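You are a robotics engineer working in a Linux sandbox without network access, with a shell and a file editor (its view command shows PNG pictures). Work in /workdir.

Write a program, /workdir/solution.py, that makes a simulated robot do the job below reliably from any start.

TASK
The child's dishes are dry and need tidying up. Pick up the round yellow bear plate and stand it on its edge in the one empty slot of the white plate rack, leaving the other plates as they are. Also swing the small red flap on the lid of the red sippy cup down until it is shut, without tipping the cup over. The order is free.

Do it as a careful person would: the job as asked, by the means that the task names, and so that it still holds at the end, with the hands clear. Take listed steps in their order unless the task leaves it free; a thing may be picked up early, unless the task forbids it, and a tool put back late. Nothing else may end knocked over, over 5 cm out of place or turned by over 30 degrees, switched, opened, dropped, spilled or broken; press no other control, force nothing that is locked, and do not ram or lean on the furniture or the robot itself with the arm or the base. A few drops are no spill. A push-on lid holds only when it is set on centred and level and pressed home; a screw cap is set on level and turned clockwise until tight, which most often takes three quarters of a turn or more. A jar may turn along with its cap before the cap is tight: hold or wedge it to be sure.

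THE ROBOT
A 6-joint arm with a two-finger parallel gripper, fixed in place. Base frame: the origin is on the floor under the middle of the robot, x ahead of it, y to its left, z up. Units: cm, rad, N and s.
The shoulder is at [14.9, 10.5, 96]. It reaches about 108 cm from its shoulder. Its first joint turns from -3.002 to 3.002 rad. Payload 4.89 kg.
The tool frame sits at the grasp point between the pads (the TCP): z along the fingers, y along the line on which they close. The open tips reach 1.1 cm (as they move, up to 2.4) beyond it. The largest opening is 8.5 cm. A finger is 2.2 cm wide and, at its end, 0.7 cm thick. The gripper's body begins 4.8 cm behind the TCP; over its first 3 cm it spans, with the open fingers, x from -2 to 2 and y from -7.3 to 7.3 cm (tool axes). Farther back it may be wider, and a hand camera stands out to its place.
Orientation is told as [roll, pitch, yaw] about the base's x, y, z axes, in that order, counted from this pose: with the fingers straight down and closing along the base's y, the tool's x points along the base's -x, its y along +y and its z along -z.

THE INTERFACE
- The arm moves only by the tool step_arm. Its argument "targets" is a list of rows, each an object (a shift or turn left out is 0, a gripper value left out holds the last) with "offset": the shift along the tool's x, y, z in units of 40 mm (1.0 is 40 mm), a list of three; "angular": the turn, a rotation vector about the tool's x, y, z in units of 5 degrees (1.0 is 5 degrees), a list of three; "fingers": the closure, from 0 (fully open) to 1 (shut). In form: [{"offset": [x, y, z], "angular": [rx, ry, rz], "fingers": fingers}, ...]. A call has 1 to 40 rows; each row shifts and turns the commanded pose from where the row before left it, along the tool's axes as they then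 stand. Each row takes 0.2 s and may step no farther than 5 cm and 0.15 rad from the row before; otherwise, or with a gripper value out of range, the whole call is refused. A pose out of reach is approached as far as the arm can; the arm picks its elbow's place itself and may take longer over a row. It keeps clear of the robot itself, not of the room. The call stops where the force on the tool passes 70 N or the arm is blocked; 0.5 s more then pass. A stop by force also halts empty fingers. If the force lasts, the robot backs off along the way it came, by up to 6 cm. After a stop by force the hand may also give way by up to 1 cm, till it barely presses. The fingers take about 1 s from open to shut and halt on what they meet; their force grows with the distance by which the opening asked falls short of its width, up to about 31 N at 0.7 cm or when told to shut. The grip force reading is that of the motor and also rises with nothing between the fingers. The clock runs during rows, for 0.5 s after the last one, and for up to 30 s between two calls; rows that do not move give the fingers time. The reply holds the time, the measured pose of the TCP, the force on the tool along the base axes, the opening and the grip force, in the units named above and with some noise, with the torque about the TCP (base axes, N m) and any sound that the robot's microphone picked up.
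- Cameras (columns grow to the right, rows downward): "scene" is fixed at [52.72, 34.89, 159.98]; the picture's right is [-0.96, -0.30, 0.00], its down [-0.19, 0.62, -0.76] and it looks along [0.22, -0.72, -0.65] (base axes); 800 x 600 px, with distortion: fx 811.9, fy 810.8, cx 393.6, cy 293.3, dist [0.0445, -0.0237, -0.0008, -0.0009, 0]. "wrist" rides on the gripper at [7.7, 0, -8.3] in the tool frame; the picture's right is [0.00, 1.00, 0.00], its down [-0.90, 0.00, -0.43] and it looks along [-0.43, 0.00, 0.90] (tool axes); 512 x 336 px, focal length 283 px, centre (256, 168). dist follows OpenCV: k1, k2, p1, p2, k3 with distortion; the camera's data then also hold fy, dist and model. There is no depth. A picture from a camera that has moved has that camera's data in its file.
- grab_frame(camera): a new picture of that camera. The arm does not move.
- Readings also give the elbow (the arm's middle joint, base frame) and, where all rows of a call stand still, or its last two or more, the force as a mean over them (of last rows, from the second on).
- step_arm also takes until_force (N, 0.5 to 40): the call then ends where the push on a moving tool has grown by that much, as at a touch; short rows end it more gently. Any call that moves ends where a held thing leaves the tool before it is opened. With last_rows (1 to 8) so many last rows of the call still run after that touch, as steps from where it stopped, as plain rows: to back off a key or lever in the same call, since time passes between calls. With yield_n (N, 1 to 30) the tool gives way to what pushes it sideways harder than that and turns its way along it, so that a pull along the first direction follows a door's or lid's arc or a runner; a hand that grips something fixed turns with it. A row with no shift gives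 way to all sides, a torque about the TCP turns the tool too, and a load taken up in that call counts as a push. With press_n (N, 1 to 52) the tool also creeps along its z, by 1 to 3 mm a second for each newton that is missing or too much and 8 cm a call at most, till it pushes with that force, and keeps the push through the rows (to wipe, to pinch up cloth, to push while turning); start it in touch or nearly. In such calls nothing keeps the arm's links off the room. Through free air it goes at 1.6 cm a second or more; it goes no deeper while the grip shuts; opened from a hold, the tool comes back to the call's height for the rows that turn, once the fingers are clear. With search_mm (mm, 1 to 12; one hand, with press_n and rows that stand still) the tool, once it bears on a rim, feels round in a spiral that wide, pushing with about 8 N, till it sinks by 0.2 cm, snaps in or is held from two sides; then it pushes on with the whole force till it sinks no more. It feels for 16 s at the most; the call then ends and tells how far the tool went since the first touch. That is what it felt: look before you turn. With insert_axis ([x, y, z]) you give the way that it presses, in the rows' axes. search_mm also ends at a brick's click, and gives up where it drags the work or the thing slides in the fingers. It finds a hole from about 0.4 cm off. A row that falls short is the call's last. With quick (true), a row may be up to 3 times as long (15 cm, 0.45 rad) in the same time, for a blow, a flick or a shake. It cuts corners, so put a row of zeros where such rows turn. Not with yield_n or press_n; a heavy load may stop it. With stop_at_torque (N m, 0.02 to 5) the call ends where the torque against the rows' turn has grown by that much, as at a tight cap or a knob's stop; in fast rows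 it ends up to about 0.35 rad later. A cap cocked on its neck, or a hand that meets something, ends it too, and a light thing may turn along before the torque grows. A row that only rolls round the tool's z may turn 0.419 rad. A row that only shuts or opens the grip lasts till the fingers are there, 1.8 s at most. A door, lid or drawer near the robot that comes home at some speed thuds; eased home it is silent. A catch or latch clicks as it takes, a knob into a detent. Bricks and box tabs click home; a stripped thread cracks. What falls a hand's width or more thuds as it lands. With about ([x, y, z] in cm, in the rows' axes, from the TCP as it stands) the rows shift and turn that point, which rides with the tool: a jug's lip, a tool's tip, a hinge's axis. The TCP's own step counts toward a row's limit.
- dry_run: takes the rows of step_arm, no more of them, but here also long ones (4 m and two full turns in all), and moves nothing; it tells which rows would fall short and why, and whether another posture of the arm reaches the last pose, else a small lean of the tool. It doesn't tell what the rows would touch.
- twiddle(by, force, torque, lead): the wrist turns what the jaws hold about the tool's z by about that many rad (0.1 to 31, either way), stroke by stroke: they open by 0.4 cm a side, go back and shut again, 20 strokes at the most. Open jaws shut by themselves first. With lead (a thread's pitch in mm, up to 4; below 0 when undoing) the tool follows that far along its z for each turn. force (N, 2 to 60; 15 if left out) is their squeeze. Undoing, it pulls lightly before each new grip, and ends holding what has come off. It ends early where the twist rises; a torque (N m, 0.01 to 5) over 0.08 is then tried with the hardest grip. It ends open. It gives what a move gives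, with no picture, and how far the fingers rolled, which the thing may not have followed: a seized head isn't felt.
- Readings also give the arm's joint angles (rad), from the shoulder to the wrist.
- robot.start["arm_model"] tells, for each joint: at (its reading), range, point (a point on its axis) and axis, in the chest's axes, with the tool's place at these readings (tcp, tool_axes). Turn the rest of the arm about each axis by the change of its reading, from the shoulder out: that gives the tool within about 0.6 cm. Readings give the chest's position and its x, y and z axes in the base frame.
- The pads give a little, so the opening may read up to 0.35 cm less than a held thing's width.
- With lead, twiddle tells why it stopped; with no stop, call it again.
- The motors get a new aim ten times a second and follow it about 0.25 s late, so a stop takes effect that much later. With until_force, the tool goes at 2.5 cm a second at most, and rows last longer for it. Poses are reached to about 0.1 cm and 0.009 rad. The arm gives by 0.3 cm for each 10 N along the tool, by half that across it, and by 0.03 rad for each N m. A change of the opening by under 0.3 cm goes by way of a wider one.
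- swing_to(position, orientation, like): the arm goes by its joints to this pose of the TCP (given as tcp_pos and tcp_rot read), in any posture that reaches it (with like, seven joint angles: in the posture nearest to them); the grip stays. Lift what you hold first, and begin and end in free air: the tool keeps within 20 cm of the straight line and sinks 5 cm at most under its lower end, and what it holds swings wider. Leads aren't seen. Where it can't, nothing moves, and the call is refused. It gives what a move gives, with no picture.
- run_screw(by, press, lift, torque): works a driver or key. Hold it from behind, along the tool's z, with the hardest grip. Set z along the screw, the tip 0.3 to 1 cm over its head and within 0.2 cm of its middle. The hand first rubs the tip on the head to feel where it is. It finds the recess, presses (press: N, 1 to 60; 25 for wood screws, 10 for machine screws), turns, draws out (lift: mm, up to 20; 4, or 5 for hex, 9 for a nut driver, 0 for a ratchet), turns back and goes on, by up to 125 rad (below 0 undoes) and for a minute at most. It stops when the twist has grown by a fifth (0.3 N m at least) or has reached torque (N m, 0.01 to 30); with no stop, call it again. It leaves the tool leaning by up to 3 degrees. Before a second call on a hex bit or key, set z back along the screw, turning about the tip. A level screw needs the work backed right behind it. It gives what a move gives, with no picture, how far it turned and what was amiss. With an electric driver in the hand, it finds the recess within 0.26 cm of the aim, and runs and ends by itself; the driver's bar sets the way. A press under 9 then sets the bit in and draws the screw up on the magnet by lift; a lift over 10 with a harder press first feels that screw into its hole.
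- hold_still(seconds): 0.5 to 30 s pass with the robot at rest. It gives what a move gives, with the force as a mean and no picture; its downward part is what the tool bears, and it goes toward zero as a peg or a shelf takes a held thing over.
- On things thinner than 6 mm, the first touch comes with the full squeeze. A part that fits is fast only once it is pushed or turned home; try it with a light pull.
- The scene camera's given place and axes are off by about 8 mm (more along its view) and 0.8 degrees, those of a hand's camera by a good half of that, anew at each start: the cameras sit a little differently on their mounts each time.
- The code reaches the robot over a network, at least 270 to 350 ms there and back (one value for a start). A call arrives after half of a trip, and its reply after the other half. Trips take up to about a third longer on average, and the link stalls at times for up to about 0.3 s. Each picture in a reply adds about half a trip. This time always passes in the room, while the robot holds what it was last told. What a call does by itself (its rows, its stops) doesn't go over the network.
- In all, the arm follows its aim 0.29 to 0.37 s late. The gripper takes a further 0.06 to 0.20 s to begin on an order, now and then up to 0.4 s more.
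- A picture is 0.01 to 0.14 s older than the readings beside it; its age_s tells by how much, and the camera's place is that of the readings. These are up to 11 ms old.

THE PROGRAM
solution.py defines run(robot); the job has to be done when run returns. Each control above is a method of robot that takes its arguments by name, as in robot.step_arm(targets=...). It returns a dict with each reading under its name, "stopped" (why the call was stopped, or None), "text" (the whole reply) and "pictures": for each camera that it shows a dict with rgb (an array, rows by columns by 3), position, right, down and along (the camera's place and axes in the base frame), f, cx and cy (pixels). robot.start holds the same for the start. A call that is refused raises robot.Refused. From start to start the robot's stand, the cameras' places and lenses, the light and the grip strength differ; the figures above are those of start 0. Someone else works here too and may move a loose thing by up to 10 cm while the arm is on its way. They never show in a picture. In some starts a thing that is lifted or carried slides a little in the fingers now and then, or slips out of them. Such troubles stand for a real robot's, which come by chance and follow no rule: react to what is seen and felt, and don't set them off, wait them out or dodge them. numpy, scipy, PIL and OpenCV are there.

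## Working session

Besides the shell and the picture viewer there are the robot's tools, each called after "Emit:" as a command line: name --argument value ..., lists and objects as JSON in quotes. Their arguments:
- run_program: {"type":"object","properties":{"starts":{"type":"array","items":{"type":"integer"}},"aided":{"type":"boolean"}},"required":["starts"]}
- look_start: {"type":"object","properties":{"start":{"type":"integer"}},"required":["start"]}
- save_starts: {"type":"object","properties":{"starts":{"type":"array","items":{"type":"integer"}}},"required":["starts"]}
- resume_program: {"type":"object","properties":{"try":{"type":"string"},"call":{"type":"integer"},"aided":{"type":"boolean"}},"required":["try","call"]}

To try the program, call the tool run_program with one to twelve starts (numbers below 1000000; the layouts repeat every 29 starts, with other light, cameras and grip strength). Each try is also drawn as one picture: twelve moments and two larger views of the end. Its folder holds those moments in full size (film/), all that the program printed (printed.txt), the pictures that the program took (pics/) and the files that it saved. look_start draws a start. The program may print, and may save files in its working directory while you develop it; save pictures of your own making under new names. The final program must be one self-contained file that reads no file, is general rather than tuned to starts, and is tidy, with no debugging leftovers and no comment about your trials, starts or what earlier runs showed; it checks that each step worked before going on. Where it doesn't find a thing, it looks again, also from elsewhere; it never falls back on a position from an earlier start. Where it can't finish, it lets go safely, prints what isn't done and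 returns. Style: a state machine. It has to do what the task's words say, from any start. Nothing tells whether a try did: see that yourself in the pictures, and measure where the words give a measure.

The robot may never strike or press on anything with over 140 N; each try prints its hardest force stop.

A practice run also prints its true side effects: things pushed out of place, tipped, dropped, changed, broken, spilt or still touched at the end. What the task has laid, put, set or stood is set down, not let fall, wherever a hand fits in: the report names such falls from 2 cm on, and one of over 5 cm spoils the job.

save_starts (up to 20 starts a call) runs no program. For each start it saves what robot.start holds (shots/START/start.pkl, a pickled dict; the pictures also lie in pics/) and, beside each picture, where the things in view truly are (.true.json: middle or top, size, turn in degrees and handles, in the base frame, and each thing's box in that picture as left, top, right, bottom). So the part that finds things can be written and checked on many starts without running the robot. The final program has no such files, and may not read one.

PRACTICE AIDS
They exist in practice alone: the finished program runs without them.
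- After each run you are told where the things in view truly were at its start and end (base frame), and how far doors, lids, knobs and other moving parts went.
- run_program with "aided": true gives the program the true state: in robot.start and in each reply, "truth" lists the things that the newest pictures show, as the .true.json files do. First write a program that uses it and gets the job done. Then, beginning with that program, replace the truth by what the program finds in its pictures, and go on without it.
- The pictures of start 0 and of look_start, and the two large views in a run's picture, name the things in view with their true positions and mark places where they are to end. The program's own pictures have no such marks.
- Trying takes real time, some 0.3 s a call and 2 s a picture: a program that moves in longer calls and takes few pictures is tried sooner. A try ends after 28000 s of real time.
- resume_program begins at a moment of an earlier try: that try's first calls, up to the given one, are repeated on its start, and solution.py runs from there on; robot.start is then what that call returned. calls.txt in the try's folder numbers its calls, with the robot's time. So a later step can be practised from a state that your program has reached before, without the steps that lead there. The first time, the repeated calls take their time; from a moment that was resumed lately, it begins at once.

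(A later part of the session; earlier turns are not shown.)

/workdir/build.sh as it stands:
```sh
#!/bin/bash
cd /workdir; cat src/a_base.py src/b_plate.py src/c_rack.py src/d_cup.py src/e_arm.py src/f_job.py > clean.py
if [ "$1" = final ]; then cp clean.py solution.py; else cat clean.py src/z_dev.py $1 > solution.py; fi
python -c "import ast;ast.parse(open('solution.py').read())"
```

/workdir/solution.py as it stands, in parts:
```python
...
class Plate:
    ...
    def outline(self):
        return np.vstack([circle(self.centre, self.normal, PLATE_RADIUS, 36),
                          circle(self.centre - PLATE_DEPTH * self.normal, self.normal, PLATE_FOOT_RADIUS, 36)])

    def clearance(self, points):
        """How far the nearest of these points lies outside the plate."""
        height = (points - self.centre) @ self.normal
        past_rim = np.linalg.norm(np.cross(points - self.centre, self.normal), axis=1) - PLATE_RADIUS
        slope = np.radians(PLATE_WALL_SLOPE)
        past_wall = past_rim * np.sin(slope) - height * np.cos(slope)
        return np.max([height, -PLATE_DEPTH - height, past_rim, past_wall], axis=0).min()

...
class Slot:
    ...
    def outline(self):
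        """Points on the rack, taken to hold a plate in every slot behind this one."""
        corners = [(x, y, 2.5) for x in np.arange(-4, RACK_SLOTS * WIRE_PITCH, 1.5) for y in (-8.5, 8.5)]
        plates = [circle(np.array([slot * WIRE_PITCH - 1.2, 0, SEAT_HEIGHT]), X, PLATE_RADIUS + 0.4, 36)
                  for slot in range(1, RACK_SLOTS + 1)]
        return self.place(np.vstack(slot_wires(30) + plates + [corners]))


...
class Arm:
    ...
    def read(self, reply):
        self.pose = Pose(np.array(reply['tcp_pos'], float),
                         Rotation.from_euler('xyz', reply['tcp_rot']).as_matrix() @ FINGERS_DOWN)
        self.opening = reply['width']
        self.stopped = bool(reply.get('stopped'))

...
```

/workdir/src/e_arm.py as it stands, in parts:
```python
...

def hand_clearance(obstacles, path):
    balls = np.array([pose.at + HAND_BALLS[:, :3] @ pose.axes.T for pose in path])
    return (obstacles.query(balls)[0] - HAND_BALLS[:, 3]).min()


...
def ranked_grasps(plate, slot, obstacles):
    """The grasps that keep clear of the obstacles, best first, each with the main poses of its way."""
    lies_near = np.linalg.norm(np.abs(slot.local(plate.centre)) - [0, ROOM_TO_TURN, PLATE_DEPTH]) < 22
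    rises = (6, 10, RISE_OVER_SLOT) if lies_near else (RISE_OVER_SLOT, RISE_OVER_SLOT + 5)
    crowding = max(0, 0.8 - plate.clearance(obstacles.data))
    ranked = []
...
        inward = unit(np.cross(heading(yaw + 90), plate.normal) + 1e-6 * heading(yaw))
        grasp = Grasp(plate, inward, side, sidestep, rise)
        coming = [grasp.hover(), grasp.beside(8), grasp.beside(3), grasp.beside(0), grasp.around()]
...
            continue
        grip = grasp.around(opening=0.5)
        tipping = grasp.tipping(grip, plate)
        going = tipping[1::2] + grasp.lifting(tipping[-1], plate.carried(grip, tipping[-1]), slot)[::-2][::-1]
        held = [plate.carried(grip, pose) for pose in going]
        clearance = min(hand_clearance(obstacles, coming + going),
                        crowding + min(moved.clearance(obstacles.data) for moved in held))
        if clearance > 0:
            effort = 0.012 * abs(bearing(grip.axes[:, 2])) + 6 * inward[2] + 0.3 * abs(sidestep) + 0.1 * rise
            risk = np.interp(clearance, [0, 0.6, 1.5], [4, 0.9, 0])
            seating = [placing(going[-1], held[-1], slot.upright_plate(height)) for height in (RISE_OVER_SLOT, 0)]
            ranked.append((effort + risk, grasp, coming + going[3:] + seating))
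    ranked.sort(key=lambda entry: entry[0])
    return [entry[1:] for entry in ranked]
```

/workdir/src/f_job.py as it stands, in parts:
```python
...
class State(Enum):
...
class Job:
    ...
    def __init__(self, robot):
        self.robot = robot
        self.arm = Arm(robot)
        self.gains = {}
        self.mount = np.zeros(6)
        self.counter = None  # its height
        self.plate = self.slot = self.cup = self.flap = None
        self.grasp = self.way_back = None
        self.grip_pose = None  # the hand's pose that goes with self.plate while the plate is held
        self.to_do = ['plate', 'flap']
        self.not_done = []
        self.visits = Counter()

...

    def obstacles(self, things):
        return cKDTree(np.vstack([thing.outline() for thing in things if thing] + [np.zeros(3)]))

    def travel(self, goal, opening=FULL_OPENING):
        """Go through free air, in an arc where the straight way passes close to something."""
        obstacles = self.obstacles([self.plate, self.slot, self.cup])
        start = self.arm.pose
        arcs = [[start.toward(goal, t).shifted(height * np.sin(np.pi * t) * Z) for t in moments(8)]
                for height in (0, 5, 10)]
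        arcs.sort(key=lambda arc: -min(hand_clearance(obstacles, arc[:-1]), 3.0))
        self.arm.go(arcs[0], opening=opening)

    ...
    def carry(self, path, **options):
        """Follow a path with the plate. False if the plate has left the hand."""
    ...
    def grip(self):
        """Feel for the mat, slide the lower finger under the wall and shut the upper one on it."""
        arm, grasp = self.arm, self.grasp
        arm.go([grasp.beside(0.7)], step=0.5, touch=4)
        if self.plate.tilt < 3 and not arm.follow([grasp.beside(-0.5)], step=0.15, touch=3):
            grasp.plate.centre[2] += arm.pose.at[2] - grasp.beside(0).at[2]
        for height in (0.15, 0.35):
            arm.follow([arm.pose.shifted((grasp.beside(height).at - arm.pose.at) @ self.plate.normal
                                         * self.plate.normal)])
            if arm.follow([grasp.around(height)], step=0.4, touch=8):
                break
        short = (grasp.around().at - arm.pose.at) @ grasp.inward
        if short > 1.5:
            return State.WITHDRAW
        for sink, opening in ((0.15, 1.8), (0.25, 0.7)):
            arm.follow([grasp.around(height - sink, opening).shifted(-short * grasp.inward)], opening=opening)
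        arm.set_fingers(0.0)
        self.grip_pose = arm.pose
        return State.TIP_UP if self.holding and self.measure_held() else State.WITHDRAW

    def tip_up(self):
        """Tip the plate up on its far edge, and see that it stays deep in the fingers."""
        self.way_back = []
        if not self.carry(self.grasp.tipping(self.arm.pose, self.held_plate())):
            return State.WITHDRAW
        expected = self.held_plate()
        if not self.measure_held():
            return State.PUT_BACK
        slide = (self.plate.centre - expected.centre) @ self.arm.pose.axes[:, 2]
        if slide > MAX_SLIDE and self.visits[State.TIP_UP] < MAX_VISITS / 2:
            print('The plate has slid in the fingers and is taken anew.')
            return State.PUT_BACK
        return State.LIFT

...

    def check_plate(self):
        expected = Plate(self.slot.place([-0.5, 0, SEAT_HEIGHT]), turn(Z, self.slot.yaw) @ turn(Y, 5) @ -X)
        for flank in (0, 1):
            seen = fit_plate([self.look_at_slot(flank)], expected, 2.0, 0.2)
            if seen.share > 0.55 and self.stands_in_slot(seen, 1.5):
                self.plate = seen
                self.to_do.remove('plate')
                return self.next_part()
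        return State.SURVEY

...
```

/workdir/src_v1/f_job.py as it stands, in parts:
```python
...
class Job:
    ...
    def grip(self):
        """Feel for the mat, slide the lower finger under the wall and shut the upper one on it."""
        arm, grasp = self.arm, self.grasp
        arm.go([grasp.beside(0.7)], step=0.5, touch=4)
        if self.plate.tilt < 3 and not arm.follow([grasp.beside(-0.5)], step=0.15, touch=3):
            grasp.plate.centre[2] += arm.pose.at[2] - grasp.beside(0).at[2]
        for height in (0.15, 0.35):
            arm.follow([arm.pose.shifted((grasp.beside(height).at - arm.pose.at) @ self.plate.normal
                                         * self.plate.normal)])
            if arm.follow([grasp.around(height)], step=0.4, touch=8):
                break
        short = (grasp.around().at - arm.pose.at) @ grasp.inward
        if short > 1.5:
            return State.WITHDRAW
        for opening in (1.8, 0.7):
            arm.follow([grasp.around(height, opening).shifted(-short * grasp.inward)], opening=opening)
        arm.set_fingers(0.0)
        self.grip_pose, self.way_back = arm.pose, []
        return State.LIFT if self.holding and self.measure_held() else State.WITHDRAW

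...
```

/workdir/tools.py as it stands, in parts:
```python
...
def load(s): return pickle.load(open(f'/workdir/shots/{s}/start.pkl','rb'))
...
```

```bash
cd /workdir && ls runs | cut -d_ -f1 | uniq -c | tr '\n' ' '; for r in 016 017 018 019 020 021; do python sm.py $r 2>/dev/null | cut -c1-230; done
```

```text
      1 003       1 004       1 005       1 006       1 007       6 008       3 009      10 010       1 011       2 012       3 013      12 014       3 015       6 016      12 017       3 018       3 019       2 020       6 021      10 022       2 023       6 024       1 025       1 026       1 027       1 028       6 029       4 030 016_start19 SURVEY MEASURE_SLOT PLAN_GRASP APPROACH GRIP LIFT BRING INSERT RELEASE CHECK_PLATE CHECK_FLAP SHUT_FLAP CHECK_FLAP FINISH rel [8.0, 8.6] seat [] Fmax 4 tilt 86 ['(-6, 1, 12)'] []
016_start28 SURVEY MEASURE_SLOT PLAN_GRASP APPROACH GRIP LIFT BRING INSERT RELEASE CHECK_PLATE CHECK_FLAP SHUT_FLAP CHECK_FLAP FINISH rel [8.0, 8.1] seat [] Fmax 4 tilt 84 ['(-6, 1, 12)'] []
016_start30 SURVEY MEASURE_SLOT PLAN_GRASP APPROACH GRIP LIFT BRING INSERT RELEASE CHECK_PLATE CHECK_FLAP SHUT_FLAP CHECK_FLAP FINISH rel [8.1, 8.2] seat [] Fmax 4 tilt 86 ['(-6, 1, 12)'] []
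016_start31 SURVEY MEASURE_SLOT PLAN_GRASP APPROACH GRIP LIFT BRING INSERT RELEASE CHECK_PLATE CHECK_FLAP SHUT_FLAP CHECK_FLAP FINISH rel [8.4, 8.5] seat [] Fmax 4 tilt 84 ['(-12, 1, 12)'] []
016_start32 SURVEY MEASURE_SLOT PLAN_GRASP APPROACH GRIP LIFT BRING INSERT RELEASE CHECK_PLATE CHECK_FLAP SHUT_FLAP CHECK_FLAP FINISH rel [8.1, 8.2] seat [] Fmax 4 tilt 85 ['(-6, 1, 12)'] []
016_start33 SURVEY MEASURE_SLOT PLAN_GRASP APPROACH GRIP LIFT BRING INSERT WITHDRAW SURVEY MEASURE_SLOT PLAN_GRASP SURVEY CHECK_PLATE CHECK_FLAP CHECK_FLAP SHUT_FLAP CHECK_FLAP FINISH rel [8.3, 9.3] seat [] Fmax 6 tilt 80 ['(-6, 1
017_start40 SURVEY MEASURE_SLOT PLAN_GRASP APPROACH GRIP LIFT BRING INSERT RELEASE CHECK_PLATE CHECK_FLAP SHUT_FLAP CHECK_FLAP FINISH rel [8.1, 8.2] seat [] Fmax 4 tilt 85 ['(-6, 1, 12)'] []
017_start41 SURVEY MEASURE_SLOT PLAN_GRASP APPROACH GRIP LIFT BRING INSERT RELEASE CHECK_PLATE CHECK_FLAP SHUT_FLAP CHECK_FLAP FINISH rel [8.0, 9.0] seat [] Fmax 4 tilt 85 ['(-6, 1, 12)'] []
017_start42 SURVEY MEASURE_SLOT PLAN_GRASP APPROACH GRIP LIFT BRING INSERT RELEASE CHECK_PLATE CHECK_FLAP SHUT_FLAP CHECK_FLAP FINISH rel [8.0, 8.1] seat [] Fmax 4 tilt 85 ['(-6, 1, 12)'] []
017_start43 SURVEY MEASURE_SLOT PLAN_GRASP APPROACH GRIP LIFT BRING INSERT RELEASE CHECK_PLATE CHECK_FLAP SHUT_FLAP CHECK_FLAP FINISH rel [8.0, 8.1] seat [] Fmax 4 tilt 85 ['(-6, 1, 12)'] []
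017_start44 SURVEY MEASURE_SLOT PLAN_GRASP APPROACH GRIP LIFT BRING INSERT RELEASE CHECK_PLATE CHECK_FLAP SHUT_FLAP CHECK_FLAP FINISH rel [8.1, 8.3] seat [] Fmax 5 tilt 83 ['(-6, 1, 12)'] []
017_start45 SURVEY MEASURE_SLOT PLAN_GRASP APPROACH GRIP LIFT BRING INSERT RELEASE CHECK_PLATE CHECK_FLAP SHUT_FLAP CHECK_FLAP FINISH rel [8.0, 8.0] seat [] Fmax 4 tilt 85 ['(-6, 1, 12)'] []
017_start46 SURVEY MEASURE_SLOT PLAN_GRASP APPROACH GRIP LIFT BRING INSERT RELEASE CHECK_PLATE CHECK_FLAP SHUT_FLAP CHECK_FLAP FINISH rel [8.1, 8.5] seat [] Fmax 4 tilt 84 ['(-6, 1, 12)'] []
017_start47 SURVEY MEASURE_SLOT PLAN_GRASP APPROACH GRIP LIFT BRING INSERT RELEASE CHECK_PLATE CHECK_FLAP SHUT_FLAP CHECK_FLAP FINISH rel [8.1, 8.1] seat [] Fmax 4 tilt 84 ['(-6, 1, 12)'] []
017_start48 SURVEY MEASURE_SLOT PLAN_GRASP APPROACH GRIP LIFT BRING INSERT RELEASE CHECK_PLATE CHECK_FLAP SHUT_FLAP CHECK_FLAP SHUT_FLAP CHECK_FLAP FINISH rel [8.1, 8.2] seat [] Fmax 4 tilt 85 ['(-6, 1, 12)'] []
017_start49 SURVEY MEASURE_SLOT PLAN_GRASP APPROACH GRIP LIFT BRING INSERT RELEASE CHECK_PLATE CHECK_FLAP SHUT_FLAP CHECK_FLAP FINISH rel [8.1, 8.2] seat [] Fmax 4 tilt 83 ['(-6, 1, 12)'] []
017_start50 SURVEY MEASURE_SLOT PLAN_GRASP APPROACH GRIP LIFT BRING INSERT RELEASE CHECK_PLATE CHECK_FLAP SHUT_FLAP CHECK_FLAP FINISH rel [8.0, 8.8] seat [] Fmax 4 tilt 86 ['(-6, 1, 12)'] []
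017_start51 SURVEY MEASURE_SLOT PLAN_GRASP APPROACH GRIP LIFT BRING INSERT RELEASE CHECK_PLATE CHECK_FLAP SHUT_FLAP CHECK_FLAP FINISH rel [8.1, 8.5] seat [] Fmax 5 tilt 85 ['(-6, 1, 12)'] []
018_start33 SURVEY MEASURE_SLOT PLAN_GRASP SURVEY MEASURE_SLOT PLAN_GRASP SURVEY MEASURE_SLOT PLAN_GRASP SURVEY MEASURE_SLOT PLAN_GRASP SURVEY MEASURE_SLOT PLAN_GRASP SURVEY MEASURE_SLOT PLAN_GRASP WITHDRAW CHECK_FLAP SHUT_FLAP CH
018_start41 SURVEY MEASURE_SLOT PLAN_GRASP APPROACH GRIP STAND_UP PUT_BACK WITHDRAW SURVEY MEASURE_SLOT PLAN_GRASP SURVEY MEASURE_SLOT PLAN_GRASP SURVEY MEASURE_SLOT PLAN_GRASP SURVEY MEASURE_SLOT PLAN_GRASP SURVEY MEASURE_SLOT PL
018_start46 SURVEY MEASURE_SLOT PLAN_GRASP APPROACH GRIP STAND_UP REGRIP LIFT BRING INSERT RELEASE CHECK_PLATE CHECK_FLAP SHUT_FLAP CHECK_FLAP FINISH rel [7.8, 8.2] seat [] Fmax 4 tilt 85 ['(-6, 1, 2)'] []
019_start33 SURVEY MEASURE_SLOT PLAN_GRASP APPROACH GRIP LIFT ENTER SEAT RELEASE CHECK_PLATE CHECK_FLAP SHUT_FLAP CHECK_FLAP FINISH rel [8.1, 8.6, None, None] seat [109.04] Fmax 5 tilt 85 ['(-6, 1, 6)'] []
019_start41 SURVEY MEASURE_SLOT PLAN_GRASP APPROACH GRIP LIFT ENTER SEAT RELEASE CHECK_PLATE CHECK_FLAP SHUT_FLAP CHECK_FLAP FINISH rel [8.1, 9.3, None, None] seat [109.56] Fmax 5 tilt 83 ['(-6, 1, 6)'] []
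019_start46 SURVEY MEASURE_SLOT PLAN_GRASP APPROACH GRIP LIFT ENTER SEAT RELEASE CHECK_PLATE CHECK_FLAP SHUT_FLAP CHECK_FLAP FINISH rel [7.9, 8.6, None, None] seat [108.91] Fmax 4 tilt 85 ['(-6, 1, 6)'] []
020_start31 SURVEY MEASURE_SLOT PLAN_GRASP APPROACH rel [] seat [] Fmax 8 tilt 0 ['(-6, 1, 6)'] []
020_start47 SURVEY MEASURE_SLOT PLAN_GRASP APPROACH rel [] seat [] Fmax 10 tilt 0 ['(-6, 1, 6)'] []
021_start12 ok rel [8.1, 7.9, 8.7, None, None] seat [109.16] Fmax 6 tilt 85 ['(-6, 1, 6)'] []
021_start30 ok rel [8.0, 7.8, 8.0, None, None] seat [108.5] Fmax 5 tilt 85 ['(-6, 1, 6)'] []
021_start33 SURVEY MEASURE_SLOT PLAN_GRASP APPROACH GRIP TIP_UP LIFT ENTER SEAT RELEASE CHECK_PLATE CHECK_FLAP CHECK_FLAP CHECK_FLAP SHUT_FLAP CHECK_FLAP FINISH rel [8.1, 7.9, 8.1, None, None] seat [108.58] Fmax 7 tilt 85 ['(-6, 1
021_start41 ok rel [8.0, 7.9, 8.7, None, None] seat [109.13] Fmax 8 tilt 85 ['(-12, 1, 6)'] []
021_start46 ok rel [7.9, 7.7, 9.0, None, None] seat [109.29] Fmax 7 tilt 84 ['(-6, 1, 6)'] []
021_start50 SURVEY MEASURE_SLOT PLAN_GRASP APPROACH GRIP TIP_UP LIFT ENTER SEAT HOLD_OVER_SLOT ENTER SEAT RELEASE CHECK_PLATE CHECK_FLAP SHUT_FLAP CHECK_FLAP FINISH rel [7.9, 7.8, 8.0, None, None, 8.0, 8.0, None, None] seat [108.7
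```

```bash
cd /workdir && python - <<'E'
import pickle,glob,numpy as np
S=[pickle.load(open(f,'rb')) for f in sorted(glob.glob('shots/*/start.pkl'))]
print(len(S),[k for k in S[0]])
for k in S[0]:
    if 'chest' in k: print(k,{str(np.round(s[k],1).tolist()) for s in S})
print({str(np.round(s['tcp_pos']).tolist()) for s in S}, {str(np.round(s['tcp_rot'],1).tolist()) for s in S})
m=S[0]['arm_model']; print(str(m)[:600])
E
./build.sh final; python -m pyflakes solution.py 2>&1 | head; python -m pycodestyle --max-line-length=120 solution.py 2>&1 | head; awk 'length>120{print FILENAME": "FNR}' solution.py
python - <<'E'
import ast,re,collections
s=open('/workdir/solution.py').read(); t=ast.parse(s)
names=collections.Counter(re.findall(r'[A-Za-z_][A-Za-z_0-9]*',s))
for n in ast.walk(t):
    if isinstance(n,(ast.FunctionDef,ast.ClassDef)) and names[n.name]<2 and names[n.name.upper()]==0: print('unused',n.name)
    if isinstance(n,ast.Name) and isinstance(n.ctx,ast.Store) and names[n.id]<2: print('unused',n.id)
    if isinstance(n,ast.alias) and names[n.asname or n.name]<2: print('unused import',n.name)
    if isinstance(n,ast.Attribute) and isinstance(n.ctx,ast.Store) and names[n.attr]<2: print('unused attr',n.attr)
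E
```

```text
40 ['stopped', 'text', 'time_s', 'tcp_pos', 'tcp_rot', 'contact_force', 'wrist_torque', 'width', 'grasp_force', 'joint angles', 'elbow', 'chest position', 'chest axes', 'pictures', 'arm_model']
chest position {'[-0.0, -0.0, 96.0]', '[0.0, -0.0, 96.0]', '[-0.0, 0.0, 96.0]', '[0.0, 0.0, 96.0]'}
chest axes {'[[1.0, -0.0, 0.0], [0.0, 1.0, 0.0], [0.0, 0.0, 1.0]]', '[[1.0, 0.0, 0.0], [0.0, 1.0, 0.0], [0.0, 0.0, 1.0]]'}
{'[42.0, 22.0, 121.0]', '[36.0, 26.0, 124.0]', '[32.0, -31.0, 115.0]', '[47.0, -31.0, 122.0]', '[45.0, -25.0, 125.0]', '[43.0, 19.0, 121.0]', '[45.0, 8.0, 121.0]', '[47.0, -20.0, 123.0]', '[57.0, -16.0, 116.0]', '[39.0, 30.0, 118.0]', '[47.0, 6.0, 125.0]', '[56.0, -3.0, 119.0]', '[59.0, -15.0, 115.0]', '[45.0, 33.0, 116.0]', '[41.0, -30.0, 118.0]', '[46.0, 18.0, 115.0]', '[50.0, -26.0, 124.0]', '[51.0, -24.0, 120.0]', '[47.0, 5.0, 124.0]', '[42.0, 20.0, 121.0]', '[50.0, 2.0, 115.0]', '[54.0, -16.0, 121.0]', '[44.0, -31.0, 125.0]', '[56.0, -1.0, 115.0]', '[44.0, -33.0, 119.0]', '[46.0, -10.0, 123.0]', '[51.0, -20.0, 121.0]', '[39.0, -45.0, 116.0]', '[48.0, 29.0, 121.0]', '[45.0, 18.0, 122.0]', '[44.0, -34.0, 123.0]', '[55.0, -6.0, 121.0]', '[48.0, 10.0, 122.0]', '[55.0, -13.0, 121.0]', '[60.0, 5.0, 115.0]', '[52.0, -21.0, 121.0]', '[46.0, 12.0, 123.0]', '[48.0, -30.0, 120.0]', '[38.0, -27.0, 125.0]', '[53.0, -18.0, 117.0]'} {'[0.0, -0.0, 0.0]', '[0.0, 0.0, 0.0]', '[0.0, -0.0, -0.0]', '[-0.0, 0.0, 0.0]'}
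{'at': [-0.70319, 0.00384, 0.0, 1.38911, 1.39312, 1.5708, -0.70319], 'range': [[-2.96706, 2.96706], [-1.65806, 1.95477], [0.0, 0.0], [0.03491, 2.86234], [-1.15192, 4.76475], [-2.96706, 2.96706], [-3.05433, 3.05433]], 'point': [[6.0, 0.0, 0.0], [14.92, 10.53, 0.0], [14.92, 10.53, 0.0], [6.58, 0.43, 42.5], [36.01, -24.52, 49.43], [44.22, -14.84, 49.43], [51.85, -21.3, 39.43]], 'axis': [[0.0, 0.0, 1.0], [0.6466, 0.7628, 0.0], [0.0, 0.0, 0.0], [0.6466, 0.7628, 0.0], [-0.6466, -0.7628, 0.0], [-0.7628, 0.6466, -0.0001], [0.0001, 0.0, -1.0]], 'slides': [False, False, False, False, False, False, False
python3.13: No module named pyflakes
python3.13: No module named pycodestyle
```

```bash
cd /workdir && python - <<'E'
def sub(path, old, new):
    s=open(path).read(); assert s.count(old)==1,(path,old,s.count(old)); open(path,'w').write(s.replace(old,new))
sub('src/f_job.py',"""        self.plate = self.slot = self.cup = self.flap = None
        self.grasp = self.way_back = None
""","""        self.plate = self.slot = self.cup = self.flap = self.grasp = None
        self.way_back = []  # the poses by which the held plate returns to where it lay
""")
sub('src/f_job.py',"""    def obstacles(self, things):
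        return cKDTree(np.vstack([thing.outline() for thing in things if thing] + [np.zeros(3)]))

""","")
s=open('src/f_job.py').read().replace('self.obstacles(','obstacle_points('); open('src/f_job.py','w').write(s)
sub('src/e_arm.py',"""def hand_clearance(obstacles, path):
""",'''def obstacle_points(things):
    """A searchable cloud of points on the robot's own foot and on those of the things that have been found."""
    return cKDTree(np.vstack([np.zeros(3)] + [thing.outline() for thing in things if thing]))


def hand_clearance(obstacles, path):
''')
sub('src/f_job.py',"""        self.grip_pose = arm.pose
        return State.TIP_UP if""","""        self.grip_pose, self.way_back = arm.pose, []
        return State.TIP_UP if""")
sub('src/f_job.py',"""        self.way_back = []
        if not self.carry(self.grasp.tipping""","""        if not self.carry(self.grasp.tipping""")
sub('src/f_job.py',"""    def check_plate(self):
""",'''    def check_plate(self):
        """See that the plate stands upright in the slot by itself."""
''')
sub('src/e_arm.py',"""    crowding = max(0, 0.8 - plate.clearance(obstacles.data))
""","""    crowding = max(0, 0.8 - plate.clearance(obstacles.data))  # allowed for where the plate lies close to something
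""")
E
./build.sh final; awk 'length>120{print FILENAME": "FNR}' solution.py; grep -n "open(\|pickle\|truth\|print(" solution.py; sed -n '/^def ranked_grasps/,/^# -.*the job/p' solution.py; md5sum solution.py; cp solution.py tmp/final_v3.py
```

```text
807:                print(f'{state.name}: {trouble}')
882:            print('The plate slipped out of the fingers.')
944:        print('There is no clear way to take the plate as it lies.')
992:            print('The plate has slid in the fingers and is taken anew.')
1014:        print('The plate did not get into the slot.')
1025:        print('The slot is not seen where it was.')
1036:        print('The plate did not find the bottom of the slot.')
1136:            print(f'Not done: {parts[part]} ({reason}).')
1138:            print("Done: the yellow plate stands in the rack and the sippy cup's flap is shut.")
def ranked_grasps(plate, slot, obstacles):
    """The grasps that keep clear of the obstacles, best first, each with the main poses of its way."""
    lies_near = np.linalg.norm(np.abs(slot.local(plate.centre)) - [0, ROOM_TO_TURN, PLATE_DEPTH]) < 22
    rises = (6, 10, RISE_OVER_SLOT) if lies_near else (RISE_OVER_SLOT, RISE_OVER_SLOT + 5)
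    crowding = max(0, 0.8 - plate.clearance(obstacles.data))  # allowed for where the plate lies close to something
    ranked = []
    for yaw, side, sidestep, rise in product(range(-78, 79, 6), (1, -1), (0, -2, 2, -4.5, 4.5, -7.5, 7.5), rises):
        inward = unit(np.cross(heading(yaw + 90), plate.normal) + 1e-6 * heading(yaw))
        grasp = Grasp(plate, inward, side, sidestep, rise)
        coming = [grasp.hover(), grasp.beside(8), grasp.beside(3), grasp.beside(0), grasp.around()]
        if inward[2] > 0.05 or hand_clearance(obstacles, coming) < 0.3:
            continue
        grip = grasp.around(opening=0.5)
        tipping = grasp.tipping(grip, plate)
        going = tipping[1::2] + grasp.lifting(tipping[-1], plate.carried(grip, tipping[-1]), slot)[::-2][::-1]
        held = [plate.carried(grip, pose) for pose in going]
        clearance = min(hand_clearance(obstacles, coming + going),
                        crowding + min(moved.clearance(obstacles.data) for moved in held))
        if clearance > 0:
            effort = 0.012 * abs(bearing(grip.axes[:, 2])) + 6 * inward[2] + 0.3 * abs(sidestep) + 0.1 * rise
            risk = np.interp(clearance, [0, 0.6, 1.5], [4, 0.9, 0])
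            seating = [placing(going[-1], held[-1], slot.upright_plate(height)) for height in (RISE_OVER_SLOT, 0)]
            ranked.append((effort + risk, grasp, coming + going[3:] + seating))
    ranked.sort(key=lambda entry: entry[0])
    return [entry[1:] for entry in ranked]


# ---------------------------------------------------------------- the job
0c5bcbe87805d89dc92875668a8bd435  solution.py
```

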